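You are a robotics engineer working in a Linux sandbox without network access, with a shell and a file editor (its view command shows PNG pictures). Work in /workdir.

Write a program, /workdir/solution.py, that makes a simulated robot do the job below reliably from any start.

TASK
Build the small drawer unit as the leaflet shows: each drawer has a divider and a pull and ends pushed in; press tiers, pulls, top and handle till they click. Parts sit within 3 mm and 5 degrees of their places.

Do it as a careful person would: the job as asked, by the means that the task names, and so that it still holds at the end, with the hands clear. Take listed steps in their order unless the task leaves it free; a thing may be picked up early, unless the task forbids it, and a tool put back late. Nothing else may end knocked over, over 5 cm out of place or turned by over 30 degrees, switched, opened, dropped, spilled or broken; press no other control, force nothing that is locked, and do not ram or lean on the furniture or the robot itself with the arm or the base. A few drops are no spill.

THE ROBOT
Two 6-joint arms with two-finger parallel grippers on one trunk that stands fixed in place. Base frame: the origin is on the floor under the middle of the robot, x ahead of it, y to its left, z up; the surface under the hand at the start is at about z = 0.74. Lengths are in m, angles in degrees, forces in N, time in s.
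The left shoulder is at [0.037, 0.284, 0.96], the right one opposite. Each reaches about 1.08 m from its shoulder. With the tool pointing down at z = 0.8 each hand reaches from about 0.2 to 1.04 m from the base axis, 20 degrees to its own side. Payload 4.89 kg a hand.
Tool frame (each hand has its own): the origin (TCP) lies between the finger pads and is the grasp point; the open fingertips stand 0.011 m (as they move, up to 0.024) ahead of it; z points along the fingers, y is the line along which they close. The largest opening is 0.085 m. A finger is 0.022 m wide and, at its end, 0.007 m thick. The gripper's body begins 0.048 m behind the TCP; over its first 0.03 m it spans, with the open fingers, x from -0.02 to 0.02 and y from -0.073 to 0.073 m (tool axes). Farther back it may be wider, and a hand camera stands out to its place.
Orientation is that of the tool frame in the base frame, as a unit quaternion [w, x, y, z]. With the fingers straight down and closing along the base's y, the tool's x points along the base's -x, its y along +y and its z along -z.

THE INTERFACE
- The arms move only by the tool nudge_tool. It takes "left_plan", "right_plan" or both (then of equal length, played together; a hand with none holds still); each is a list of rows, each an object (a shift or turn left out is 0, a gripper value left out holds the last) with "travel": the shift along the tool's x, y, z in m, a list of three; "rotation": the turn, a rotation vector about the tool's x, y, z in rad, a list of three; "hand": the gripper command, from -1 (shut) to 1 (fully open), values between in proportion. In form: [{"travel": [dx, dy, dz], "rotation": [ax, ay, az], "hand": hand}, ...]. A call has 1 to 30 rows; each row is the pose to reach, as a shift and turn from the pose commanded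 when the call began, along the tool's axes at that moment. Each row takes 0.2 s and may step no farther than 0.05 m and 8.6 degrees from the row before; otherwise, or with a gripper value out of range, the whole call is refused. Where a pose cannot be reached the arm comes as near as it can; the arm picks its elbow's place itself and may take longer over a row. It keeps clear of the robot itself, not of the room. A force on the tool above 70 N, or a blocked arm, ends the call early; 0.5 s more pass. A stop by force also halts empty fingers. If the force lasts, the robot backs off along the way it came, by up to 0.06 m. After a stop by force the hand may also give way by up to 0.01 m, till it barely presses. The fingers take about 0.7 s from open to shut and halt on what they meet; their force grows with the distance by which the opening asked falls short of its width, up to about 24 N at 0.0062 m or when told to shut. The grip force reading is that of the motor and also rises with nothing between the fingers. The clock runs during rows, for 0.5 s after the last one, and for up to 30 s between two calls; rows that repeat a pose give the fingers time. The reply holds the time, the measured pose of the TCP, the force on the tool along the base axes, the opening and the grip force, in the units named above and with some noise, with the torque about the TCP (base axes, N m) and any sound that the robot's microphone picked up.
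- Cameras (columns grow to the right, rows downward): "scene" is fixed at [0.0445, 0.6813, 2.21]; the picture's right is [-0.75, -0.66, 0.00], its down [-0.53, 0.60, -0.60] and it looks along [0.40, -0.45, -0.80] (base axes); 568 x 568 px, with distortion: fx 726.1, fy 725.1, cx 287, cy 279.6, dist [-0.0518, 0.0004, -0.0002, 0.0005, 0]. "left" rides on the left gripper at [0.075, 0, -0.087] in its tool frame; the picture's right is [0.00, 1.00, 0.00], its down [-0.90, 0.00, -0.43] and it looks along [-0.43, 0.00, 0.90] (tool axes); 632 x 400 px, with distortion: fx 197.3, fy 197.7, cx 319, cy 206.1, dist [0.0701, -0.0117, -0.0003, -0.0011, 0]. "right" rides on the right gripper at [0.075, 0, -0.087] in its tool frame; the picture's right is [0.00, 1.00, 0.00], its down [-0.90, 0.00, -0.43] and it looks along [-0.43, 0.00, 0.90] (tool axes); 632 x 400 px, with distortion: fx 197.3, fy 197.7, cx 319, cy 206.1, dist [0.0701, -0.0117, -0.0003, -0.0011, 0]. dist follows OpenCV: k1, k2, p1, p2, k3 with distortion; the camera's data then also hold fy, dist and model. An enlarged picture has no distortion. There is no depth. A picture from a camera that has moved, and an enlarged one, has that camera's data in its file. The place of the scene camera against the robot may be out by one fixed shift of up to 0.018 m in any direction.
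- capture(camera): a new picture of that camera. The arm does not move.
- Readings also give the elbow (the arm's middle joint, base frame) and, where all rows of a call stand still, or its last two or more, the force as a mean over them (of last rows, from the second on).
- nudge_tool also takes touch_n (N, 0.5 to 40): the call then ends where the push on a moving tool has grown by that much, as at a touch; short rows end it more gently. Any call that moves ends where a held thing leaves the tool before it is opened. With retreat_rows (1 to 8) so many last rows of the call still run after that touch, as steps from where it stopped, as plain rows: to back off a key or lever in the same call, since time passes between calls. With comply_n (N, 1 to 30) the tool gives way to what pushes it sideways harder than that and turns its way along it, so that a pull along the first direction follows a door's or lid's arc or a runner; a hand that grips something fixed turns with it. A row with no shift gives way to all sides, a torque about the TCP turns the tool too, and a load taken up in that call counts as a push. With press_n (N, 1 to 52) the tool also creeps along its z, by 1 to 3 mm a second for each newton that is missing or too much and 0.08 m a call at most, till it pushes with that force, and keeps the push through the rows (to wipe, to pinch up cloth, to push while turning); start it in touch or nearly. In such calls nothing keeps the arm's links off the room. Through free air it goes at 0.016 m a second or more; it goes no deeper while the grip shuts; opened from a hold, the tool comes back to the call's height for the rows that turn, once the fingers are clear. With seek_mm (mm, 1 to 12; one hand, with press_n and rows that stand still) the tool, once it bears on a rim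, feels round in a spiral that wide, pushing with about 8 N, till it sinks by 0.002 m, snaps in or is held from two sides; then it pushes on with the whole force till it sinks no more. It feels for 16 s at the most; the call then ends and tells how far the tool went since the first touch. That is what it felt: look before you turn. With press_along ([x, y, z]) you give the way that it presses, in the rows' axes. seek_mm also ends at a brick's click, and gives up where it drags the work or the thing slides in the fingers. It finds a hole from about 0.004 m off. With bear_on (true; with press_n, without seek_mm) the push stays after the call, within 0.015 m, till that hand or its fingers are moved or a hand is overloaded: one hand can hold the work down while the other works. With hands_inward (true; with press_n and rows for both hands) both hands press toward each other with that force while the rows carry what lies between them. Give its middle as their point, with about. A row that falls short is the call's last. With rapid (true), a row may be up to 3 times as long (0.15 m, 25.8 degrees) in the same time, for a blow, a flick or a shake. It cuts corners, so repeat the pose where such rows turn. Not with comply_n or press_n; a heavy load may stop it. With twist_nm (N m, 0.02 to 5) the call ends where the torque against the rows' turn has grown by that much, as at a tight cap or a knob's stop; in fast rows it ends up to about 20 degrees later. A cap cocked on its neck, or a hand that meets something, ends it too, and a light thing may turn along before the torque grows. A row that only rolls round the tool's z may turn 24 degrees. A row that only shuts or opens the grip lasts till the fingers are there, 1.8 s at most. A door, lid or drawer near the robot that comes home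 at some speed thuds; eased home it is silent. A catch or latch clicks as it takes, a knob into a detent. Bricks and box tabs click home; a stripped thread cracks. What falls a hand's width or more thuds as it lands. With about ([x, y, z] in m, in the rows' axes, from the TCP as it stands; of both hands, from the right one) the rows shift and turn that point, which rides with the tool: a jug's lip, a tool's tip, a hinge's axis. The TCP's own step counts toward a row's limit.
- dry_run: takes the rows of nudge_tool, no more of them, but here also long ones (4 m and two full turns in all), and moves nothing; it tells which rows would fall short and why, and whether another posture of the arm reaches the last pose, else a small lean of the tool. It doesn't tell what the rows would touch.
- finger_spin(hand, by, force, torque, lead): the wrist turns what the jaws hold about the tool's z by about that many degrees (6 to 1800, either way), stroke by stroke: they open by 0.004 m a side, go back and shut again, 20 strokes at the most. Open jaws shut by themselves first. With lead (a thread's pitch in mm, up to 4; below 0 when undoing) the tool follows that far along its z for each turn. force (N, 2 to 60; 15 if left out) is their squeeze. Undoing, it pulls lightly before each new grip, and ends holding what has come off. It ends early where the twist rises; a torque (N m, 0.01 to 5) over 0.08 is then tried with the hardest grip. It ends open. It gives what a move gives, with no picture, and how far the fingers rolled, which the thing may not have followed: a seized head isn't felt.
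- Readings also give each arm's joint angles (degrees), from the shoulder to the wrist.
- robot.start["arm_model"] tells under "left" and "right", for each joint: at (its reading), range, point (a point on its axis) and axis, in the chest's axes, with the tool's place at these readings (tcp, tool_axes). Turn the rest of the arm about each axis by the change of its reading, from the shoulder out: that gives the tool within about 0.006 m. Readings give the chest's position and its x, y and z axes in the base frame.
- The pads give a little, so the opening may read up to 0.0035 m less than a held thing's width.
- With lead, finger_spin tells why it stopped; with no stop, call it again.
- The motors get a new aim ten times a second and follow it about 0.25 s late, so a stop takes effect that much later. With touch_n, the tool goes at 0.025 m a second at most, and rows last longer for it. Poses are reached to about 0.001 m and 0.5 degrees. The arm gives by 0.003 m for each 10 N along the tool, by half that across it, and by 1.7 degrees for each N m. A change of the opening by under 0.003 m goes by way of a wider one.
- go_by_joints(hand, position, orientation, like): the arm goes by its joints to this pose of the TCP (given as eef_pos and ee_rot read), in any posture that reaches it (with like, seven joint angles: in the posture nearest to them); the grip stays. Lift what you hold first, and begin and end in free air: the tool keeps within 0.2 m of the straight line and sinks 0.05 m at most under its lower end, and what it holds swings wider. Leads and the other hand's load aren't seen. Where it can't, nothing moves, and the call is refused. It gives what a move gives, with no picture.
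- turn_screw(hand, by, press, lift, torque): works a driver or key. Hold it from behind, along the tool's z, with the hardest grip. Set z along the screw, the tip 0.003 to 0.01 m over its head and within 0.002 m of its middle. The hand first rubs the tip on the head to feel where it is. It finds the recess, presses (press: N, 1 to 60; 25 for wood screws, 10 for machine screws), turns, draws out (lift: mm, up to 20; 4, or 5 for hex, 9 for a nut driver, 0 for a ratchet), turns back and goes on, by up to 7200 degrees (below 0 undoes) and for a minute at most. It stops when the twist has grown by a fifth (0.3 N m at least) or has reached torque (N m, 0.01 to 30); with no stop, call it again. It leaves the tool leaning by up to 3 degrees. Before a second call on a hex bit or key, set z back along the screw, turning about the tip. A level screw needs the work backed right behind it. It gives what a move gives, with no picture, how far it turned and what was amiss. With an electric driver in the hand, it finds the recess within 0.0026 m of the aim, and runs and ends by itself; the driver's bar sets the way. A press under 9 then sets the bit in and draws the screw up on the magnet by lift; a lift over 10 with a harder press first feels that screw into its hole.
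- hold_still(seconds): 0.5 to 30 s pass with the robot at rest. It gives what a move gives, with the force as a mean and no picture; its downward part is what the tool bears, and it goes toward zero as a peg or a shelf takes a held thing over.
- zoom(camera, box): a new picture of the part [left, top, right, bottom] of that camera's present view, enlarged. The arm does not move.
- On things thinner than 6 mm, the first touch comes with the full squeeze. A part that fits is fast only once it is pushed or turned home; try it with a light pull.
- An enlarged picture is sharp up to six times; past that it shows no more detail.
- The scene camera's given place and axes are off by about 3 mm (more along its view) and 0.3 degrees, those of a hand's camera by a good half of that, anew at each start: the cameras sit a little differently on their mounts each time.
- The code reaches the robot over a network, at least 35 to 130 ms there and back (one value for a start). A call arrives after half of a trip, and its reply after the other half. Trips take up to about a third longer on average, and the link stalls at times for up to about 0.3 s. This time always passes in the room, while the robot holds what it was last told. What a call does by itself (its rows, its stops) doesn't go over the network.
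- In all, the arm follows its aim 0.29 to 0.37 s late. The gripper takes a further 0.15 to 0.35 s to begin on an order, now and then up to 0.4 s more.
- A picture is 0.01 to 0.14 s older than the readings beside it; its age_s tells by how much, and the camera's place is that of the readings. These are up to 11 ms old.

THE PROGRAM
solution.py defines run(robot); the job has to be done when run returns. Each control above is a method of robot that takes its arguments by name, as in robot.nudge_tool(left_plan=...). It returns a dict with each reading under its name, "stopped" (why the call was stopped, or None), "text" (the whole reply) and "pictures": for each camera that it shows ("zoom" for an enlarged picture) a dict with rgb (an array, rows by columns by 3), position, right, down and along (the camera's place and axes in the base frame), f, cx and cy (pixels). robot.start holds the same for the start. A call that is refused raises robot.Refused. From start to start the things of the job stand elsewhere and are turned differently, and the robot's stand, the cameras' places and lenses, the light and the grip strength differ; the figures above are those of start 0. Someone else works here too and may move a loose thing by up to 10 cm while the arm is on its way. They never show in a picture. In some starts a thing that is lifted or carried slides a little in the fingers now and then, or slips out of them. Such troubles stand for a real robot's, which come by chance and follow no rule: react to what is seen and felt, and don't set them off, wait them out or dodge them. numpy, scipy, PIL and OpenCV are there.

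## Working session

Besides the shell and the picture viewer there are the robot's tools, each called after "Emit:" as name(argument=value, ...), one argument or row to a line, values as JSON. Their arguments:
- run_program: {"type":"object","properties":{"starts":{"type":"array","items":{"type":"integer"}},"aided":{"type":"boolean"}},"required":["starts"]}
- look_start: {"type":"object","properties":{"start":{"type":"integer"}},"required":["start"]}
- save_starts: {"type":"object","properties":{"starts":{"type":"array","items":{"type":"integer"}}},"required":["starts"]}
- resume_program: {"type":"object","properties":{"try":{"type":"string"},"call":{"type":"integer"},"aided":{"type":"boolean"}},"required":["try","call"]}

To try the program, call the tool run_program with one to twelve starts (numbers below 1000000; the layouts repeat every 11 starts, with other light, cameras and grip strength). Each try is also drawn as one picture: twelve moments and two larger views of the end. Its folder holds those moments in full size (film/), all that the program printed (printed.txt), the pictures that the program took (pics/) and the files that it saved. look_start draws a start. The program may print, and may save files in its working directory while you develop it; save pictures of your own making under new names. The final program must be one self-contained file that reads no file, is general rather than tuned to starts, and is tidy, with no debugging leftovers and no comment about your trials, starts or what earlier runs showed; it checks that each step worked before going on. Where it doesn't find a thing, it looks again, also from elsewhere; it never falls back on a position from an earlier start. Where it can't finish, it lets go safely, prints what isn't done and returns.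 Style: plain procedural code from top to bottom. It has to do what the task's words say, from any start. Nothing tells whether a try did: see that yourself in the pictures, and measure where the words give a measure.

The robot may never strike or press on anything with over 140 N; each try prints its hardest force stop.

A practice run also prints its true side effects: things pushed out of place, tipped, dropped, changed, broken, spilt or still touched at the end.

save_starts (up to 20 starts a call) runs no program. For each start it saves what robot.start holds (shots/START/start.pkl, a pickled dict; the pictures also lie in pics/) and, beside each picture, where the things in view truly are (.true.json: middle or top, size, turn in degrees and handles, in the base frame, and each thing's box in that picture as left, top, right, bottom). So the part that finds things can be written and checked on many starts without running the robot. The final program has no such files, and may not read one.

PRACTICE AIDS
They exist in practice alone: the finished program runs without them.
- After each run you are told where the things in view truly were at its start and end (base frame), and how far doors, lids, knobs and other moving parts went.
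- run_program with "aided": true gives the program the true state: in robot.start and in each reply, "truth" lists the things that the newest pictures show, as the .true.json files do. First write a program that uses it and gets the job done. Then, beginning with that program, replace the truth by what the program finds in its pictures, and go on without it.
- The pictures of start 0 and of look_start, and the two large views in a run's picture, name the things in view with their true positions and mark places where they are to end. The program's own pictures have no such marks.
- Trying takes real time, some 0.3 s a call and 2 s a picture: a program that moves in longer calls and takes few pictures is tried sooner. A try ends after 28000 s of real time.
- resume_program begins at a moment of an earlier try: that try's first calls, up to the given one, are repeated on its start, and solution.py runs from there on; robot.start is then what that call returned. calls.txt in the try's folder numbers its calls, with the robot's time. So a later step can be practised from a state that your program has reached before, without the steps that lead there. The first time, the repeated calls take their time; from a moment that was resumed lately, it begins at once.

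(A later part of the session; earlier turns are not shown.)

```bash
cd /workdir && wc -l dev/*.py && cat dev/p6_build.py
```

```text
    42 dev/base0.py
    11 dev/build.py
   123 dev/cad.py
   105 dev/dbg.py
    58 dev/e1.py
    17 dev/e2.py
    40 dev/e3.py
    21 dev/e4.py
    60 dev/e5.py
    58 dev/e6.py
    32 dev/e7.py
    37 dev/e8.py
    28 dev/edge.py
    11 dev/fit1.py
    13 dev/fit2.py
     7 dev/full.py
    61 dev/off.py
    17 dev/ortho.py
   454 dev/p1_base.py
   421 dev/p2_see.py
   371 dev/p3_move.py
   287 dev/p4_find.py
   238 dev/p5_job.py
   417 dev/p6_build.py
    55 dev/pop.py
    38 dev/slip.py
     4 dev/sub.py
  3026 total
# ------------------------------------------------------------------ joining

# Where each kind of part sits on its base, and how far above that it first meets the base.
SEATS = {"drawer": (0, -0.001, 0.003), "pull": (0, -0.06957, 0.018), "divider": (0, 0.0121, 0.0024),
         "tier": (0, 0, 0.044), "tray": (0, 0, 0.044), "handle": (0, 0, 0.0043)}
RIMS = {"drawer": 0.047, "pull": 0.018, "divider": 0.034, "tier": 0.006, "tray": 0.006, "handle": 0.009}
# A part that is stopped between these heights over its seat may slide in along a chamfer, if pushed on with this force.
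CHAMFERS = {"drawer": (0.006, 0.02, 4), "pull": (0.0035, 0.01, 5), "divider": (0.006, 0.02, 4),
            "tier": (0.0035, 0.008, 8), "tray": (0.0035, 0.008, 8), "handle": (0.0035, 0.012, 9)}
PRESS_SPOTS = {"pull": (0, 0.006, 0.018), "tier": (0, 0, 0.003), "tray": (0, 0, 0.003), "handle": (0, 0, 0.0407)}

# Drawers and dividers go in leaning, so that one lower edge finds its wall first: that edge's x, z and the lean.
LEANING = {"drawer": [(42.5, 50, 6), (42.5, 36, 6), (46, 36, 6), (46, 36, 0), (45, 30, 0), (45, -4, 0)],
           "divider": [(40, 39, 6), (40, 28, 6), (43.2, 28, 6), (43.2, 28, 0), (42.4, 22, 0), (42.4, -4, 0)]}

# Offsets in mm at which a part is tried in turn; those that lean find their x by themselves.
SEARCH = [(0, 0), (0, 0), (0, 1), (0, -1), (1, 0), (-1, 0), (0, 1.9), (0, -1.9),
          (1, 1), (-1, -1), (1, -1), (-1, 1), (1.9, 0), (-1.9, 0)]
LEANING_SEARCH = [(0, 0), (0, -0.9), (0, 0.9), (-1.2, 0), (0, -1.8), (0, 1.8), (1.2, 0), (0, 0),
                  (-1.2, 0.9), (1.2, -0.9), (0, -2.7), (0, 2.7), (-2.2, -0.5), (2.2, 0.5)]


def way_in(kind):
    """Where a part is lowered, from its seat: a drawer comes down further forward, and then slides in."""
    return pose((0, -0.02 * (kind == "drawer"), 0))


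def descent(kind):
    """The poses, from its seat, through which a part is lowered."""
    if kind not in LEANING:
        return [pose(-0.002 * UP)]
    edge = pose((-SHAPES[kind]["high"][0], 0, 0))
    return [pose((x * MM, 0, z * MM), turn((0, 1, 0), lean)) @ edge for x, z, lean in LEANING[kind]]


def plan_joining(part, base):
    place = base["pose"] @ pose(SEATS[part["kind"]])
    places = [place, place @ pose(axes=turn(UP, 180))] if part["kind"] in SYMMETRIC else [place]
    return plan_move(part, places, 36, way_in(part["kind"]))


def insert(part, base, seat):
    """Lowers the held part onto its seat; where it lands on a rim it is lifted and tried again."""
    hand, kind = holder_of(part), part["kind"]
    entry, gate = seat @ way_in(kind), pose((RIMS[kind] + 0.005) * UP)
    travel(hand, shifted(base["pose"] @ entry @ gate, 0.022 * UP) @ inverse(part["grip"]))
    watch(OTHER[hand], [part, base])
    for attempt, (x, y) in enumerate(LEANING_SEARCH if kind in LEANING else SEARCH):
        if attempt % 2 == 0:
            pictures = [look(hand, [part], 0.03 if kind == "pull" else 0.015), look(OTHER[hand], [part, base])]
            refit_in_hand(hand, pictures)
            if kind in TWO_FACED and attempt == 0:
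                check_front(hand, pictures)
            if not follow(base, pictures):
                raise RuntimeError("the %s is not where it was" % base["name"])
            if plan_joining(part, base) is None:
                raise RuntimeError("the %s sits badly in the fingers" % part["name"])
        aim = base["pose"] @ entry @ pose((x * MM, y * MM, 0))
        clicks = world["clicks"]
        if guide(hand, [shifted(aim @ gate, 0.022 * UP * (attempt == 0)), aim @ gate], 0.004, touch_n=6):
            raise RuntimeError("the %s was stopped above its seat" % part["name"])
        steps = [aim @ step for step in descent(kind)]
        guide(hand, steps, 0.0025, touch_n=3)
        low, high, force = CHAMFERS[kind]
        if low < part["pose"][2, 3] - aim[2, 3] < high and world["clicks"] <= clicks:
            guide(hand, steps[-1:], 0.0015, touch_n=force)
        if opening_of(hand) < 0.0007:
            raise RuntimeError("the %s has left the fingers" % part["name"])
        height = part["pose"][2, 3] - aim[2, 3]
        if height < (0.01 if kind in LEANING else 0.0035) or world["clicks"] > clicks:
            break
        guide(hand, [shifted(part["pose"], (gate[2, 3] - height + 0.002) * UP)], 0.004)
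    else:
        raise RuntimeError("the %s does not go onto its seat" % part["name"])
    if kind == "drawer":
        guide(hand, [base["pose"] @ place @ pose((0, MM, height + MM)) for place in (entry, seat)], touch_n=4)
    let_go(hand)


def fingertip_plan(spots, ways, fits=lambda tool: True):
    """The best hand and pose, if any, for the shut fingertips to touch one of the spots, pointing one of the ways."""
    for spot in spots:
        options = []
        for hand, axes in itertools.product(HANDS, ways):
            tool = pose(spot - axes[:, 2] * tip_ahead(0), axes)
            near = tool @ pose(-0.012 * UP)
            cost = max(strain(hand, tool), strain(hand, shifted(near, 0.06 * UP)))
            if np.isfinite(cost) and clearance(near, 0, others_than()) > 0.003 and fits(tool):
                distance, angle = apart(world["aim"][hand], near)
                options.append((cost + 5 * distance + angle / 200 + lean_of(tool) / 30, hand, tool))
        if options:
            return min(options, key=lambda option: option[0])[1:]
    return None, None


def ways_out(part):
    """Level shifts of a part, first those that run into nothing, keep it supported, and leave most room around it."""
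    others, centre = others_than(part), centre_of(part)
    skin = carry(part["pose"], part["shape"]["skin"]) + 0.002 * UP
    foot = np.r_[centre[:2], skin[:, 2].min()]
    walls = np.vstack([carry(other["pose"], other["shape"]["skin"]) for other in others])
    options = []
    for length, yaw in itertools.product((0.008, 0.016, 0.028, 0.045), range(0, 360, 30)):
        shift = length * turn(UP, yaw)[:, 0]
        spot, distances = (foot + shift)[None], np.linalg.norm((walls - foot - shift)[:, :2], axis=1)
        room = sum(distances[walls[:, 2] > foot[2] + height].min(initial=enough)
                   for height, enough in ((0.002, 0.045), (0.05, 0.08)))
        room += min(0.05, gap_to_room(spot)[0]) + 2 * min(0.06, table_margin(spot)[0])
        depth = max(-gap_to_parts(skin + share * shift, others, 0.0).min() for share in np.linspace(0.2, 1, 9))
        cost = 20 * depth + 3 * gap_to_all(spot, part)[0] + max(0, reach_to(spot)[0] - 0.8) - room
        options.append((cost + 0.012 * world["rng"].random(), shift))
    return [shift for _, shift in sorted(options, key=lambda option: option[0])]


def drag(part, shift):
    """Slides a part along with the shut fingertips on its top. Returns whether they get at it."""
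    skin, centre = carry(part["pose"], box_skin(part["shape"]["boxes"], 0.003)), centre_of(part)
    spots = [centre + distance * shift / np.linalg.norm(shift) for distance in (0, 0.004, 0.008, 0.012)]
    for spot in spots:
        spot[2] = skin[np.argsort(np.linalg.norm((skin - spot)[:, :2], axis=1))[:60], 2].max()
    hand, tool = fingertip_plan(
        spots, [tool_axes(yaw, tilt) for yaw in range(0, 360, 15) for tilt in (0, -15, 15, 30, 45)],
        lambda each: all(clearance(shifted(each, 0.003 * UP + step), 0, others_than(part)) > 0.002
                         for step in (0, shift, 0.03 * UP)))
    if hand is None:
        return False
    travel(hand, shifted(tool, 0.07 * UP), 0)
    go(hand, shifted(tool, 0.008 * UP), 0.008, touch_n=4)
    if go(hand, shifted(tool, -0.008 * UP), 0.001, touch_n=3):
        go(hand, shifted(world["aim"][hand], shift - 0.7 * MM * UP), 0.003, touch_n=10)
    go(hand, within_reach(hand, shifted(world["aim"][hand], 0.07 * UP)), 0.008)
    return True


def tug(part, shift):
    """Shifts a part in a loose grasp. Returns whether there is one."""
    for hand, grasp in itertools.islice(picks_of(part, [] if lies_flat(part) else loose_grasps_on(part)), 20):
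        tool = part["pose"] @ grasp["tool"]
        gaps = [clearance(shifted(tool, share * shift), grasp["opening"], others_than(part)) for share in (0.5, 1)]
        if min(gaps) > 0.0016:
            travel(hand, lifted(part, part["pose"], tool), grasp["opening"])
            go(hand, tool, 0.005, touch_n=4)
            set_fingers(hand, 0)
            go(hand, shifted(world["aim"][hand], shift + 2 * MM * UP), 0.004, touch_n=6)
            set_fingers(hand, grasp["opening"])
            go(hand, within_reach(hand, lifted(part, part["pose"], world["aim"][hand])), 0.008, touch_n=10)
            return True
    return False


def dislodge(part):
    """Shifts a part that no proper grasp gets at, and looks how it lies then."""
    shift = next((each for each in ways_out(part)[:10] if tug(part, each) or drag(part, each)), None)
    spot, base = centre_of(part), part["base"]
    lose(part)
    if shift is None:
        part["searched"].append(spot)
        raise RuntimeError("the fingers don't get at the %s" % part["name"])
    pictures = look_around(part, spot + shift)
    if base is None or follow(base, pictures):
        recognise(part, spot + shift, pictures, [])
    if part["pose"] is None:
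        raise RuntimeError("the %s is not seen after shifting it" % part["name"])


def press(part):
    """Presses a part down with the shut fingertips, ever harder, till it clicks."""
    hand, tool = fingertip_plan(carry(part["pose"], [PRESS_SPOTS[part["kind"]]]),
                                [tool_axes(yaw_of(part["pose"]) + yaw) for yaw in (0, 90, 180, 270)])
    if hand is None:
        raise RuntimeError("the fingertips don't get at the %s" % part["name"])
    above, clicks = shifted(tool, 0.06 * UP), world["clicks"]
    travel(hand, above, 0)
    go(hand, shifted(tool, 0.008 * UP), 0.012, touch_n=5)
    for depth in (3, 6, 10, 15):
        if go(hand, shifted(tool, -depth * MM * UP), 0.002) or world["clicks"] > clicks:
            break
    play({hand: straight(world["aim"][hand], shifted(tool, 0.004 * UP), 0.003) + straight(tool, above, 0.015)})
    return hand


def inspect(part, base, seat, hand):
    """Looks how a part lies on its base. Returns how far that is from its seat, in m and degrees, if it is seen."""
    pictures = [look(hand, [part], 0.03 if part["kind"] == "pull" else 0.015), look(OTHER[hand], [part, base])]
    follow(base, pictures)
    result, home = {"edges": -1.0}, base["pose"] @ seat
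    left_at = shifted(home, (part["pose"] - home)[:3, 3] * (1, 1, 0))
    for place in (home, left_at, shifted(home, RIMS[part["kind"]] * UP)):
        if result["edges"] < 0.62:
            other = fit_at(part, place, pictures, (1.2, 1.2, 1.5, 1.5, 1.5, 1))
            if other["edges"] > result["edges"] + 0.04:
                result = dict(other, place=other["move"] @ place)
    if not is_sound(result, 0.35):
        return np.inf, np.inf
    mount(part, base, inverse(base["pose"]) @ result["place"])
    return apart(seat, part["seat"])


def join(part, base, plan):
    """Sets a part onto its base, presses it if it has to click, and checks how it sits."""
    hand, seat = plan["hand"], inverse(base["pose"]) @ plan["place"]
    if not holder_of(part):
        pick_up(part, plan)
    clicking, clicks = part["kind"] in PRESS_SPOTS, world["clicks"]
    insert(part, base, seat)
    distance, angle = inspect(part, base, seat, hand)
    if clicking and world["clicks"] <= clicks and distance < 0.004:
        distance, angle = inspect(part, base, seat, press(part))
    if world["clicks"] <= clicks and (distance > (0.0015 if clicking else 0.004) or angle > 4):
        part["astray"] = True
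        raise RuntimeError("the %s does not sit right" % part["name"])
    part.update(placed=True, fast=clicking, astray=False)
    if part["kind"] == "drawer":
        seat = upright(*part["seat"][:2, 3], seat[2, 3], yaw_of(part["seat"]))
    mount(part, base, seat)


def push_in(drawer):
    """Pushes a drawer home by its pull."""
    front = drawer["base"]["pose"]
    inward = front[:3, 1]
    knob = carry(drawer["pose"] @ pose(SEATS["pull"]), (0, -0.012, 0.009))
    hand, tool = fingertip_plan([knob - 0.006 * inward - 0.006 * UP],
                                [tool_axes(yaw_of(front) + 90, tilt) for tilt in (45, 55)])
    if hand is None:
        raise RuntimeError("the fingertips don't get at the %s" % drawer["name"])
    back = shifted(tool, -0.02 * inward)
    travel(hand, shifted(back, -0.02 * inward), 0)
    go(hand, back, 0.005)
    go(hand, shifted(tool, (standing_out(drawer) + 0.002) * inward), 0.002, touch_n=6)
    mount(drawer, drawer["base"], pose(SEATS["drawer"]))
    go(hand, shifted(back, -0.02 * inward), 0.005)


def drawers_out(limit):
    """Looks at the front of the unit. Returns the drawers that stand out by more than the limit, top one first."""
    drawers = [part for part in world["parts"] if part["kind"] == "drawer" and part["placed"]]
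    pulls = [part for part in world["parts"] if part["kind"] == "pull" and part["placed"]]
    rest_hands()
    for hand in HANDS:
        watch(hand, pulls)
    pictures = [look(hand, drawers + pulls, 0.02) for hand in HANDS]
    seen = [drawer for drawer in sorted(drawers, key=lambda each: -each["pose"][2, 3]) if follow(drawer, pictures)]
    out = [drawer for drawer in seen if standing_out(drawer) > limit]
    if not out and len(seen) < len(drawers):
        raise RuntimeError("not every drawer is seen in the unit")
    return out


# ------------------------------------------------------------------ the job

def still_to_do():
    """The leaflet's steps that are left: the name or kind of each part, and the part that it goes onto."""
    def fitted(kind, base):
        return next((part for part in world["parts"] if part["kind"] == kind and part["placed"]
                     and base is not None and part["base"] is base), None)

    steps, base = [], None
    for name in ("grey tier", "purple tier", "yellow tier", "top tray", "handle"):
        part = named(name)
        steps += [] if part["placed"] else [(name, base)]
        if part["kind"] == "tier":
            drawer = fitted("drawer", part)
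            steps += [(kind, onto) for kind, onto in (("drawer", part), ("pull", drawer), ("divider", drawer))
                      if fitted(kind, onto) is None]
        base = part
    return steps


def rearrange(part, then=lambda moved: True):
    """Makes one move toward having a part where then(part) holds.

    The part is stood on a free place, passed to the other hand, or laid where
    that is possible; failing these, room is made around it.
    """
    plan = plan_parking(part, then)
    if plan:
        return set_down(part, plan)
    plan = plan_handover(part)
    if plan:
        return hand_over(part, plan)
    if holder_of(part):
        return lay_down(holder_of(part))
    part["astray"] = True
    plan = part["pose"][2, 2] < 0.9 and plan_parking(part, plan_handover, as_it_lies(part))
    if plan:
        return set_down(part, plan)
    skin = carry(part["pose"], part["shape"]["skin"])
    for other in sorted(others_than(part), key=lambda other: gap_to_parts(skin, [other], 0.2).min()):
        movable = not other["placed"] and not mounted_on(other)
        plan = movable and gap_to_parts(skin, [other], 0.05).min() < 0.04 and plan_parking(other)
        if plan:
            return set_down(other, plan)
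    return dislodge(part)


def lay_foundation(grey):
    """Makes one move toward having the grey tier on a clear site."""
    if "site" not in world:
        world["site"] = choose_site()
    site = world["site"]
    if in_the_way(site):
        return rearrange(grey if holder_of(grey) else in_the_way(site)[0])
    plan = plan_move(grey, [site], rescue=grey["astray"])
    if plan is None:
        return rearrange(grey, lambda moved: plan_move(moved, [site]))
    set_down(grey, plan)
    grey["placed"] = True


def is_entangled(part):
    """Whether a part lies in, on or against one that isn't kept in the rack."""
    others = [other for other in others_than(part) if other["kind"] in STEADY]
    return gap_to_parts(carry(part["pose"], part["shape"]["skin"]), others).min() < 0.005


def advance(wanted, base):
    """Makes one move toward the next step. What is in a hand comes first, then what has fallen."""
    parts = [part for part in others_than() if wanted in (part["name"], part["kind"]) and not part["placed"]]
    if not parts:
        raise RuntimeError("no %s is to be seen" % wanted)
    fallen = [part for part in others_than() if part["astray"]
              and (part["kind"] in STEADY or part["kind"] == wanted and is_entangled(part))]
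    urgent = [part for part in others_than() if holder_of(part)] or fallen
    if urgent and all(urgent[0] is not part for part in parts):
        return rearrange(urgent[0])
    if base is None:
        return lay_foundation(parts[0])
    parts.sort(key=lambda part: not part["astray"])
    parts = urgent[:1] or [part for part in parts if part["base"] is base] or parts
    plans = [(plan_joining(part, base), part) for part in parts]
    if any(plan for plan, _ in plans):
        plan, part = min((each for each in plans if each[0]), key=lambda each: each[0]["cost"])
        return join(part, base, plan)
    blockers = in_the_way(named("grey tier")["pose"])
    if blockers and not urgent:
        return rearrange(blockers[0])
    return rearrange(parts[0], lambda moved: plan_joining(moved, base))


def rest_hands():
    """Takes both hands up and out of the way."""
    for hand in sorted(HANDS, key=lambda each: -world["aim"][each][2, 3]):
        travel(hand, resting_tool(hand))


def back_off():
    """Notes what has slipped out of the fingers, and draws the hands away from whatever they are close to."""
    for hand, part in world["held"].items():
        if part is not None:
            set_fingers(hand, 0)
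            if opening_of(hand) < 0.0007:
                lose(part)
                world["held"][hand], part["astray"] = None, True
    for hand in sorted(HANDS, key=lambda each: world["held"][each] is not None):
        tool, load = tool_at(hand), world["held"][hand]
        if gap_between_arms(hand, tool, tool_at(OTHER[hand])) < 0:
            go(hand, tool @ pose(-0.1 * UP), 0.01, touch_n=20)
        elif clearance(tool, opening_of(hand), others_than(load), load) < 0.015:
            go(hand, within_reach(hand, shifted(tool, 0.06 * UP)), 0.006, touch_n=20)


def take_stock():
    """Finds out where everything is, at the start or after a step went wrong."""
    if world["calibrated"]:
        back_off()
        for hand, part in world["held"].items():
            if part is not None and (world["setbacks"] > 1 or not fingers_hold(hand, part["grasp"])):
                lay_down(hand)
        rest_hands()
        pictures = survey()
    else:
        pictures = survey() + overview(CLOSE_VIEWS)
        calibrate(pictures, 3.0)
        for part in mounted_on(None):
            if part["pose"] is not None:
                confirm(part, pictures)
        calibrate(pictures, 1.0)
        world["calibrated"] = True
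        map_obstacles(pictures)
    for part in mounted_on(None):
        if part["pose"] is None and part["kind"] != "rack":
            hunt(part, pictures)
    if all(part["pose"] is not None for part in world["parts"]):
        map_obstacles(pictures)


def run(robot):
    begin(robot)
    list_parts()
    unsure, finished, moves = True, False, collections.Counter()
    while not finished and moves[len(still_to_do())] < 14 and world["setbacks"] < 6:
        steps = still_to_do()
        moves[len(steps)] += 1
        try:
            if unsure:
                take_stock()
            if steps:
                advance(*steps[0])
            else:
                drawers = drawers_out(0.9 * MM if moves[0] < 2 else 1.7 * MM)
                for drawer in drawers:
                    push_in(drawer)
                finished = not drawers
            unsure, world["setbacks"] = False, 0
        except (RuntimeError, ValueError, robot.Refused) as trouble:
            print("Trouble:", trouble)
            unsure, world["setbacks"] = True, world["setbacks"] + 1
    for hand in HANDS:
        try:
            if world["held"][hand] is not None:
                lay_down(hand)
            travel(hand, resting_tool(hand))
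        except (RuntimeError, ValueError, robot.Refused) as trouble:
            print("Trouble:", trouble)
    left = [name for name, _ in still_to_do()] + ["pushing the drawers in"]
    print("Done." if finished else "Not done: " + ", ".join(left))
```

```bash
cd /workdir && cat dev/p1_base.py; cat dev/build.py; cat dev/sub.py; cat dev/pop.py
```

```text
"""Builds the small drawer unit of the leaflet.

The parts are found by matching their edges in the hand cameras' pictures. The
grey tier is set where both arms reach it, and the other parts follow in the
leaflet's order. Poses are 4 x 4 matrices in the base frame; a part's own frame
lies at the middle of its underside, with its front toward -y.
"""
import collections
import functools
import itertools

import cv2
import numpy as np
from scipy import ndimage
from scipy.optimize import least_squares
from scipy.spatial.transform import Rotation

MM = 0.001
HANDS = ("left", "right")
SIDE = {"left": 1.0, "right": -1.0}
OTHER = {"left": "right", "right": "left"}
UP = np.array([0.0, 0.0, 1.0])
DOWN = np.diag([-1.0, 1.0, -1.0])
FULL_OPENING = 0.085
AREA = (0.54, 1.24, -0.66, 0.54)
LEAST_SPARE = 0.004
MAP_STEP = 0.005
MAP_HEIGHT = 0.27
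SYMMETRIC = ("divider", "tray", "handle")
TWO_FACED = ("tier", "drawer", "rack")
HOLLOW = ("tier", "drawer", "tray")
STEADY = ("tier", "drawer", "tray", "pull")
CAMERA_AT = np.array([0.075, 0.0, -0.087])
CAMERA_AXES = np.array([[0, 1, 0], [-0.9026, 0, -0.4305], [-0.4305, 0, 0.9026]]).T

world = {}


# ---------------------------------------------------------------- geometry

def turn(axis, degrees):
    return Rotation.from_rotvec(np.radians(degrees) * np.asarray(axis, float)).as_matrix()


def pose(position=(0, 0, 0), axes=np.eye(3)):
    result = np.eye(4)
    result[:3, :3] = axes
    result[:3, 3] = position
    return result


def upright(x, y, z, yaw):
    return pose((x, y, z), turn(UP, yaw))


def shifted(frame, shift):
    return pose(shift) @ frame


def inverse(frame):
    return pose(-frame[:3, :3].T @ frame[:3, 3], frame[:3, :3].T)


def carry(frame, points):
    return np.asarray(points) @ frame[:3, :3].T + frame[:3, 3]


def screw(step):
    """The pose that a shift and a rotation vector, six numbers in all, lead to."""
    return pose(step[:3], Rotation.from_rotvec(step[3:]).as_matrix())


def unscrew(frame):
    return np.r_[frame[:3, 3], Rotation.from_matrix(frame[:3, :3]).as_rotvec()]


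def yaw_of(frame):
    return np.degrees(np.arctan2(frame[1, 0] - frame[0, 1], frame[0, 0] + frame[1, 1]))


def lean_of(tools):
    """How far one or many tools point away from straight down, in degrees."""
    return np.degrees(np.arccos(np.clip(-tools[..., 2, 2], -1, 1)))


def spun(frame, centre, axis, degrees):
    return pose(centre, turn(axis, degrees)) @ pose(-np.asarray(centre)) @ frame


def wrapped(degrees):
    return (degrees + 180) % 360 - 180


def apart(first, second):
    """The distance and the angle in degrees between two poses."""
    step = unscrew(inverse(first) @ second)
    return np.linalg.norm(step[:3]), np.degrees(np.linalg.norm(step[3:]))


def between(first, second, share):
    return first @ screw(share * unscrew(inverse(first) @ second))


def box_distance(points, boxes):
    """The distance of each point from the nearest box, below zero inside one."""
    out = np.maximum(boxes[None, :, 0::2] - points[:, None], points[:, None] - boxes[None, :, 1::2])
    return (np.linalg.norm(np.maximum(out, 0), axis=2) + np.minimum(out.max(2), 0)).min(1)


def box_edges(box):
    edges = []
    for axis in range(3):
        for a in (0, 1):
            for b in (0, 1):
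                end = np.zeros((2, 3))
                end[:, axis] = box[2 * axis:2 * axis + 2]
                end[:, (axis + 1) % 3] = box[2 * ((axis + 1) % 3) + a]
                end[:, (axis + 2) % 3] = box[2 * ((axis + 2) % 3) + b]
                edges.append(end)
    return edges


def box_skin(boxes, step):
    """Points all over the faces of the boxes."""
    points = []
    for box in boxes:
        ticks = [np.linspace(low, high, int((high - low) / step) + 2) for low, high in box.reshape(3, 2)]
        grid = np.stack(np.meshgrid(*ticks, indexing="ij"), -1).reshape(-1, 3)
        points.append(grid[((grid == box[0::2]) | (grid == box[1::2])).any(1)])
    return np.vstack(points)


# ------------------------------------------------------ shapes of the parts

def mirrored(boxes, axis):
    twins = np.array(boxes, float)
    twins[:, [2 * axis, 2 * axis + 1]] = -twins[:, [2 * axis + 1, 2 * axis]]
    return [tuple(box) for box in boxes] + [tuple(box) for box in twins]


def arc(x, y, z, radius, start=0, end=360):
    angles = np.radians(np.arange(start, end + 1, 22.5))
    points = np.c_[x + radius * np.cos(angles), y + radius * np.sin(angles), z + 0 * angles]
    return list(zip(points[:-1], points[1:]))


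def make_shape(boxes, cores=(), lines=(), rods=(), step=2.0, keep=None):
    """Edge samples of a part, from measures in mm.

    boxes show their creases, cores only hide things, lines are further edges,
    and rods (start, end, radius) are cylinders with an outline.
    """
    solid = np.array(list(boxes) + list(cores), float)
    edges = [(edge, 0, True) for box in boxes for edge in box_edges(box)]
    edges += [(np.array(line, float), 0, False) for line in lines]
    edges += [(np.array([start, end], float), side * radius, False) for start, end, radius in rods for side in (-1, 1)]
    samples = []
    for (start, end), radius, crease in edges:
        length = np.linalg.norm(end - start)
        count = max(1, round(length / step))
        points = start + (end - start) * ((np.arange(count) + 0.5) / count)[:, None]
        along = (end - start) / length
        if crease:
            u, v = np.roll(along, 1), np.roll(along, 2)
            filled = sum(box_distance(points + 0.02 * (a * u + b * v), solid) < 0 for a in (-1, 1) for b in (-1, 1))
            points = points[filled % 2 == 1]
        samples += [np.r_[point, along, radius] for point in points if keep is None or keep(point)]
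    shuffled = np.random.default_rng(0).permutation
    samples = shuffled(np.unique(np.round(samples, 4), axis=0))
    low, high = solid[:, 0::2].min(0) * MM, solid[:, 1::2].max(0) * MM
    return {"points": samples[:, :3] * MM, "along": samples[:, 3:6], "radius": samples[:, 6] * MM,
            "boxes": solid * MM, "skin": box_skin(solid * MM, 0.011),
            "probes": shuffled(box_skin(solid * MM, 0.004))[:70], "low": low, "high": high,
            "middle": (low + high) / 2, "corners": box_skin(np.c_[low, high].reshape(1, 6), 1.0)}


def make_shapes():
    pegs = [(x, y) for x in (-52, 52) for y in (-59, 59)]
    tier = make_shape(
        [(-46, 46, -65, 62, 0, 3), (-46, 46, 62, 65, 0, 44)]
        + mirrored([(46, 49, -53, 53, 0, 44)] + mirrored([(46, 58, 53, 65, 0, 44)], 1), 0),
        cores=[(x - 2, x + 2, y - 2, y + 2, 44, 50) for x, y in pegs],
        rods=[((x, y, 44), (x, y, 48), 2.9) for x, y in pegs])
    drawer = make_shape(
        [(-45, 45, -63, 63, 0, 2.4), (-42.6, 42.6, 60.6, 63, 2.4, 36), (-42.6, 42.6, -63, -60.6, 2.4, 26)]
        + mirrored([(42.6, 45, -63, 63, 2.4, 36), (12.3, 42.6, -63, -60.6, 26, 36),
                    (38.6, 42.6, 7.9, 10.3, 2.4, 35), (38.6, 42.6, 13.9, 16.3, 2.4, 35)], 0),
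        keep=lambda point: abs(point[2] - 2.4) > 0.1)
    flanges = [(-15.9, 15.9, *span)
               for span in ((3.6, 4.8, 0, 18), (4.8, 6.1, 3, 18), (9.5, 10.8, 3, 18), (10.8, 12, 0, 18))]
    pull = make_shape(
        flanges + [(-11.9, 11.9, 6.1, 9.5, 8, 18)],
        cores=[(-6.3, 6.3, -7, 3.6, 0, 17.4), (-4.4, 4.4, -10.6, -7, 0, 17.4)],
        lines=[line for z in (0, 17.5) for line in
               [((-6.9, 3.6, z), (-6.5, -6.5, z)), ((6.9, 3.6, z), (6.5, -6.5, z)), ((-1, -12, z), (1, -12, z))]
               + arc(-1, -6.5, z, 5.5, 180, 270) + arc(1, -6.5, z, 5.5, 270, 360)]
        + [((-11.9, y, 18), (11.9, y, 18)) for y in (6.1, 9.5)],
        rods=[((x, -6.5, 0.5), (x, -6.5, 17), 5.5) for x in (-1, 1)], step=0.8,
        keep=lambda point: not (4 < point[1] < 11 and 0.1 < point[2] < 3.1))
    divider = make_shape([(-41.8, 41.8, -1.45, 1.45, 0, 30)], step=1.2)
    tray = make_shape(
        [(-46, 46, -62, 62, 0, 3)] + mirrored([(-46, 46, 62, 65, 0, 16)], 1)
        + mirrored([(46, 49, -53, 53, 0, 16)] + mirrored([(46, 58, 53, 65, 0, 16)], 1), 0),
        cores=mirrored([(24, 36, -2.4, 2.4, 3, 13), (27.6, 32.4, -6, 6, 3, 13), (25.5, 34.5, -4.5, 4.5, 3, 13)], 0),
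        lines=[line for x in (-30, 30) for radius in (6.55, 2.85) for line in arc(x, 0, 13.2, radius)],
        rods=[((x, 0, 4), (x, 0, 13), 6.5) for x in (-30, 30)])
    posts = [(x, low, high, radius) for x in (-30, 30) for low, high, radius in ((9, 31.4, 5.5), (0, 9, 2.5))]
    bar = [np.array(corner) for corner in itertools.product((-34, 34), (-3.3, 3.3), (33.4, 38.7))]
    handle = make_shape(
        [], cores=[(-36, 36, -3.3, 3.3, 33.4, 38.7), (-34, 34, -5.3, 5.3, 33.4, 38.7), (-34, 34, -3.3, 3.3, 31.4, 40.7)]
        + [(x - a * radius, x + a * radius, -b * radius, b * radius, low, high + 2)
           for x, low, high, radius in posts for a, b in ((0.88, 0.42), (0.42, 0.88))],
        lines=[line for x, low, _, radius in posts for line in arc(x, 0, low, radius)],
        rods=[((x, 0, low), (x, 0, high), radius) for x, low, high, radius in posts]
        + [(a, b, 2) for a, b in itertools.combinations(bar, 2) if (a != b).sum() == 1], step=1.2)
    rack = make_shape([(-40, 40, -20, 130, 0, 16)])
    return {"tier": tier, "drawer": drawer, "pull": pull, "divider": divider, "tray": tray,
            "handle": handle, "rack": rack}


SHAPES = make_shapes()


def widened(shape, border):
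    return shape["corners"] + border * np.sign(shape["corners"] - shape["middle"])


def tip_ahead(opening):
    """How far the fingertips stand ahead of the TCP."""
    return 0.0243 + 0.057 * (np.cos(np.arcsin(opening / 0.114 - 0.096)) - 1)


def gripper_boxes(opening):
    half, tip = opening / 2 / MM, tip_ahead(opening) / MM
    fingers = [(-8, 8, half, half + 7, tip - 5, tip), (-11, 11, half, half + 7, tip - 38, tip - 5),
               (-8, 8, half + 7, half + 14, tip - 40, tip - 7), (-16, 16, half, half + 15, tip - 56, tip - 39),
               (-14, 14, half + 15, half + 32, tip - 56, tip - 45),
               (-20, 20, half / 2, 48 + half * 0.6, -66, tip - 56)]
    body = [(-20, 20, -64 - half / 4, 64 + half / 4, -100, -66), (-22, 22, -32, 32, -66, -48),
            (-40, 40, -42, 42, -150, -70), (-66, -40, -22, 22, -135, -85), (60, 104, -22, 22, -128, -84)]
    return np.array(mirrored(fingers, 1) + body, float) * MM


# ------------------------------------------------------ what rests on what

def new_part(name, kind, colour):
    """A part of the job.

    It is placed once it belongs to the unit, fast once it has clicked onto its
    base, and astray from when it has fallen till it is picked up again. Since it
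    was last picked up it has been along its trail, and searched for in vain.
    """
    part = {"name": name, "kind": kind, "colour": colour, "shape": SHAPES[kind], "trail": [], "searched": [],
            "pose": None, "last": None, "base": None, "placed": False, "fast": False, "astray": False}
    world["parts"].append(part)
    return part


def named(name):
    return next(part for part in world["parts"] if part["name"] == name)


def mounted_on(base):
    return [part for part in world["parts"] if part["base"] is base]


def holder_of(part):
    return next((hand for hand in HANDS if world["held"][hand] is part), None)


def centre_of(part):
    return carry(part["pose"], part["shape"]["middle"])


def put(part, place):
    """Notes where a part is, or None if that isn't known; what rests on it goes along."""
    part["pose"] = place
    for rider in mounted_on(part):
        put(rider, None if place is None else place @ rider["seat"])


def lose(part):
    part["trail"] += list(np.linspace(part["trail"][0], centre_of(part), 20)) if holder_of(part) else [centre_of(part)]
    part.update(last=part["pose"], base=None)
    put(part, None)


def mount(part, base, seat):
    part.update(base=base, seat=seat)
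    put(part, None if base["pose"] is None else base["pose"] @ seat)


def with_riders(part, place, only_fast=False):
    """Copies of a part and of what rests on it, as they would stand with the part at that place."""
    return [dict(part, pose=place)] + [copy for rider in mounted_on(part) if rider["fast"] or not only_fast
                                       for copy in with_riders(rider, place @ rider["seat"], only_fast)]


def others_than(*parts):
    return [other for other in world["parts"] if other["pose"] is not None
            and all(other["name"] != part["name"] for part in parts if part is not None)]


# ---------------------------------------------------------------- the arms

def measure_arm(model, chest):
    """Link lengths of an arm, from the robot's own description."""
    point, axis = np.array(model["point"]), np.array(model["axis"])
    normal = axis[1]
    wrist = point[5] + axis[5] * ((point[6] - point[5]) @ axis[5])

    def length(vector):
        return np.linalg.norm(vector - normal * (vector @ normal))

    return {"base": np.r_[point[0, :2], point[1, 2]] + chest, "aside": (wrist - point[0]) @ normal,
            "upper": length(point[3] - point[1]), "fore": length(point[4] - point[3]),
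            "link": length(wrist - point[4]), "hand": np.linalg.norm(wrist - model["tcp"])}


def posture(hand, tool):
    """The reach left over at one or many tool poses, the wrist's roll in degrees, and the arm's joints."""
    arm = world["arms"][hand]
    wrist = tool[..., :3, 3] - arm["hand"] * tool[..., :3, 2]
    x, y = wrist[..., 0] - arm["base"][0], wrist[..., 1] - arm["base"][1]
    azimuth = np.arctan2(y, x) - np.arcsin(arm["aside"] / np.maximum(np.hypot(x, y), 0.2))
    normal = np.stack([-np.sin(azimuth), np.cos(azimuth), 0 * azimuth], -1)
    link = np.cross(tool[..., :3, 2], normal)
    link /= np.linalg.norm(link, axis=-1, keepdims=True)
    knuckle = wrist - arm["link"] * link
    span = knuckle - arm["aside"] * normal - arm["base"]
    stretch = np.linalg.norm(span, axis=-1, keepdims=True)
    roll = np.degrees(np.arctan2((link * tool[..., :3, 1]).sum(-1), -(link * tool[..., :3, 0]).sum(-1)))
    forward = np.minimum(arm["upper"], (stretch ** 2 + arm["upper"] ** 2 - arm["fore"] ** 2) / (2 * stretch))
    upward = np.sqrt(arm["upper"] ** 2 - forward ** 2)
    elbow = arm["base"] + (span * forward + np.cross(span, normal) * upward) / stretch
    joints = [arm["base"] + arm["aside"] * normal, elbow + arm["aside"] * normal, elbow, arm["base"] + span,
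              knuckle, wrist, wrist + 0.1 * tool[..., :3, 2]]
    return arm["upper"] + arm["fore"] - stretch[..., 0], roll, joints


def tool_at(hand):
    w, x, y, z = world["reply"][hand + "_ee_rot"]
    return pose(world["reply"][hand + "_eef_pos"], Rotation.from_quat([x, y, z, w]).as_matrix())


def opening_of(hand):
    return float(np.clip(world["reply"][hand + "_opening"], 0, FULL_OPENING))


def force_on(hand):
    reply = world["reply"]
    return np.array(reply.get(hand + "_mean force", reply[hand + "_force"]))


def listen(reply):
    sounds = reply["text"].partition("heard:")[2].partition("\n")[0]
    world["clicks"] += ("snap" in sounds or "click" in sounds) - ("pop" in sounds)


def note(reply):
    world["reply"] = reply
    for hand, part in world["held"].items():
        if part is not None:
            part["pose"] = tool_at(hand) @ part["grip"]
    listen(reply)


def play(paths, opening=None, **options):
    """Takes each hand through its list of poses, one a row. Returns why it stopped early, or None.

    Rows count from the commanded pose, which is not reported: it is kept as the
    hand's aim and drawn toward the readings by as much as it is in doubt.
    """
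    count = max(len(path) for path in paths.values())
    count += count > 1 and not options
    paths = {hand: list(path) + [path[-1]] * (count - len(path)) for hand, path in paths.items()}
    done = 0
    while done < count:
        size = 1
        while size < min(30, count - done) and all(
                apart(world["aim"][hand], path[done + size])[1] < 170 for hand, path in paths.items()):
            size += 1
        plans = {}
        for hand, path in paths.items():
            steps = [unscrew(inverse(world["aim"][hand]) @ tool) for tool in path[done:done + size]]
            plans[hand + "_plan"] = [{"travel": step[:3].tolist(), "rotation": step[3:].tolist()} for step in steps]
            if opening is not None:
                plans[hand + "_plan"][0]["hand"] = float(2 * opening / FULL_OPENING - 1)
        note(world["robot"].nudge_tool(**plans, **options))
        stopped = world["reply"]["stopped"]
        astray = [hand for hand, path in paths.items()
                  if not follow_aim(hand, [world["aim"][hand]] + path[done:done + size], stopped, options)]
        if stopped or astray:
            return stopped or "the arm fell short"
        done += size
    return None


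def follow_aim(hand, path, stopped, options):
    """Updates a hand's aim after a call. Returns whether the aim is still known."""
    tool = tool_at(hand)
    aim = path[-1]
    if stopped and "lies on the row's line" in stopped:
        dense = [between(a, b, share) for a, b in zip(path, path[1:]) for share in np.linspace(0, 1, 9)]
        aim = min(dense, key=lambda point: np.linalg.norm(point[:3, 3] - tool[:3, 3]))
        stopped = None
    distance, angle = apart(aim, tool)
    loaded = np.linalg.norm(force_on(hand)) > 2.5
    if stopped or distance > (0.03 if loaded else 0.007) or angle > 3:
        world["aim"][hand], world["doubt"][hand] = tool, (2 * MM) ** 2
        return False
    if apart(path[0], aim)[0] > MM and not loaded and not (options and world["reply"]["stopped"]):
        last_step = max(apart(a, b)[0] for a, b in zip(path[-3:], path[-3:][1:]))
        doubt = world["doubt"][hand] + (0.15 * MM + 0.002 * apart(path[0], aim)[0]) ** 2
        trust = doubt / (doubt + (0.55 * MM + 0.05 * last_step) ** 2)
        aim, world["doubt"][hand] = between(aim, tool, trust), (1 - trust) * doubt
    world["aim"][hand] = aim
    return True


def straight(start, goal, step=0.04, degrees=7.5):
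    distance, angle = apart(start, goal)
    count = int(max(np.ceil(distance / step), np.ceil(angle / degrees), 1))
    return [between(start, goal, (k + 1) / count) for k in range(count)]


def go(hand, goal, step=0.04, **options):
    return play({hand: straight(world["aim"][hand], goal, step)}, **options)


def set_fingers(hand, opening):
    return play({hand: [world["aim"][hand]]}, opening=opening)


def tool_axes(yaw, tilt=0.0):
    """Fingers down, turned by yaw and then tipped away from the camera's side by tilt."""
    return turn(UP, yaw) @ turn((0, -1, 0), tilt) @ DOWN


def viewing_pose(point, yaw, tilt, distance):
    axes = tool_axes(yaw, tilt)
    return pose(point - axes @ (CAMERA_AT + distance * CAMERA_AXES[:, 2]), axes)


def begin(robot):
    world.clear()
    start = robot.start
    world.update(robot=robot, reply=start, clicks=0, table=0.74, parts=[], held=dict.fromkeys(HANDS),
                 tint={}, room=np.ones((1, 1, 1)), calibrated=False, setbacks=0, rng=np.random.default_rng(0))
    world["arms"] = {hand: measure_arm(start["arm_model"][hand], np.array(start["chest position"])) for hand in HANDS}
    world["aim"] = {hand: tool_at(hand) for hand in HANDS}
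    world["doubt"] = dict.fromkeys(HANDS, (0.4 * MM) ** 2)
    world["mount"] = {hand: np.zeros(6) for hand in HANDS}
    world["lens"] = {hand: start["pictures"][hand] for hand in HANDS}
import sys,base64,glob
# usage: build.py tail [try call]
parts=['p1_base','p2_see','p3_move','p4_find','p5_job','p6_build']
import os
s='\n\n'.join(open(f'/workdir/dev/{p}.py').read() for p in parts if os.path.exists(f'/workdir/dev/{p}.py'))
if sys.argv[1]!='final':
    st='None'; call=0
    if len(sys.argv)>2:
        call=int(sys.argv[3]); st=repr(base64.b64encode(open(glob.glob(f'/workdir/runs/{sys.argv[2]}*/state_{call:03d}.pkl')[0],'rb').read()).decode())
    s+=f'\n\nRESUME_CALL={call}\nRESUME_STATE={st}\n'+open('/workdir/dev/dbg.py').read()+open(f'/workdir/dev/{sys.argv[1]}.py').read()
open('/workdir/solution.py','w').write(s); compile(s,'s','exec')
def sub(f,a,b):
    s=open('/workdir/dev/'+f).read(); assert a in s,(f,a); open('/workdir/dev/'+f,'w').write(s.replace(a,b))
def cut(f,a,z,b):
    s=open('/workdir/dev/'+f).read(); i=s.index(a); j=s.index(z,i+1) if z else len(s); open('/workdir/dev/'+f,'w').write(s[:i]+b+s[j:])
_descent=descent
def descent(kind): return [pose(.003*UP)] if kind in('tier','tray','handle') else _descent(kind)
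def tr(tag):
    look('left',[named('grey tier')],.1)
    log('TRUTH',tag,[(t['name'][:8],t['centre'][2],t.get('tilt')) for t in _truth[0] if 'centre' in t and any(k in t['name'] for k in('tier','tray','handle'))])
def place(name,base):
    part=named(name)
    for k in range(5):
        plan=plan_joining(part,base)
        if plan: break
        rearrange(part,lambda m:plan_joining(m,base))
    seat=inverse(base['pose'])@plan['place']; pick_up(part,plan)
    try: insert(part,base,seat)
    except RuntimeError as e: log('ERR',e); raise
    inspect(part,base,seat,plan['hand']); part.update(placed=True,fast=True); mount(part,base,seat); tr('placed '+name); return part,plan
def press_all(part,depths=(2,3,4,6,8,10,15)):
    hand,tool=fingertip_plan(carry(part["pose"],[PRESS_SPOTS[part["kind"]]]),[tool_axes(yaw_of(part["pose"])+yaw) for yaw in (0,90,180,270)])
    travel(hand,shifted(tool,.06*UP),0); go(hand,shifted(tool,.008*UP),.012)
    for d in depths: go(hand,shifted(tool,-d*MM*UP),.002)
    go(hand,shifted(tool,.06*UP),.005); tr('pressed '+part['name'])
def grab(part,plan):
    hand,g=plan['hand'],plan['grasp']; tool=part['pose']@g['tool']
    travel(hand,lifted(part,part['pose'],tool),g['opening']); follow(part,[look(hand,[part],.02)]); tool=part['pose']@g['tool']
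    go(hand,tool,.005); set_fingers(hand,0); return hand,tool,g
def lift(part,plan,h):
    hand,tool,g=grab(part,plan)
    go(hand,shifted(tool,h*MM*UP),.002); play({hand:[world['aim'][hand]]*6}); tr('lifted %d'%h)
    go(hand,shifted(tool,2*MM*UP),.001); set_fingers(hand,g['opening']); go(hand,lifted(part,part['pose'],tool),.01); tr('down again')
def run(robot):
    robot=Spy(robot)
    try:
        begin(robot); list_parts(); take_stock(); grey=named('grey tier')
        while not grey['placed']:
            try: advance('grey tier',None)
            except RuntimeError: take_stock()
        p,pp=place('purple tier',grey); y,yp=place('yellow tier',p); press_all(y)
        t,tp=place('top tray',y); press_all(t,(3,6)); h,hp=place('handle',t); press_all(h,(3,6))
        lift(h,hp,5); press_all(h); lift(h,hp,5)
        for rep in range(2):
            hand,tool,g=grab(h,hp); o=OTHER[hand]
            best=None
            for yaw in (-20*SIDE[o],-30*SIDE[o],0):
                ax=tool_axes(yaw,65); T=pose(carry(grey['pose'],(0,-.052,.008))-ax[:,2]*tip_ahead(0),ax)
                if np.isfinite(strain(o,T)): best=T; break
            far=shifted(best,-.07*np.r_[best[:2,2],0]+.015*UP)
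            play({o:route(o,far,0)},0); go(o,shifted(best,.012*UP),.005,touch_n=5); go(o,shifted(best,-.01*UP),.001,touch_n=3)
            c=world['clicks']
            for k in range(1,22):
                go(hand,shifted(tool,k*MM*UP),.001)
                if world['clicks']!=c: break
            tr('pulled')
            go(hand,shifted(tool,2*MM*UP),.002); go(o,shifted(best,.012*UP),.003); go(o,far,.01)
            set_fingers(hand,g['opening']); go(hand,lifted(h,h['pose'],tool),.01); travel(o,resting_tool(o)); tr('released')
            press_all(h); lift(h,hp,5)
    except Exception: log(traceback.format_exc()); _print('CRASH')
```

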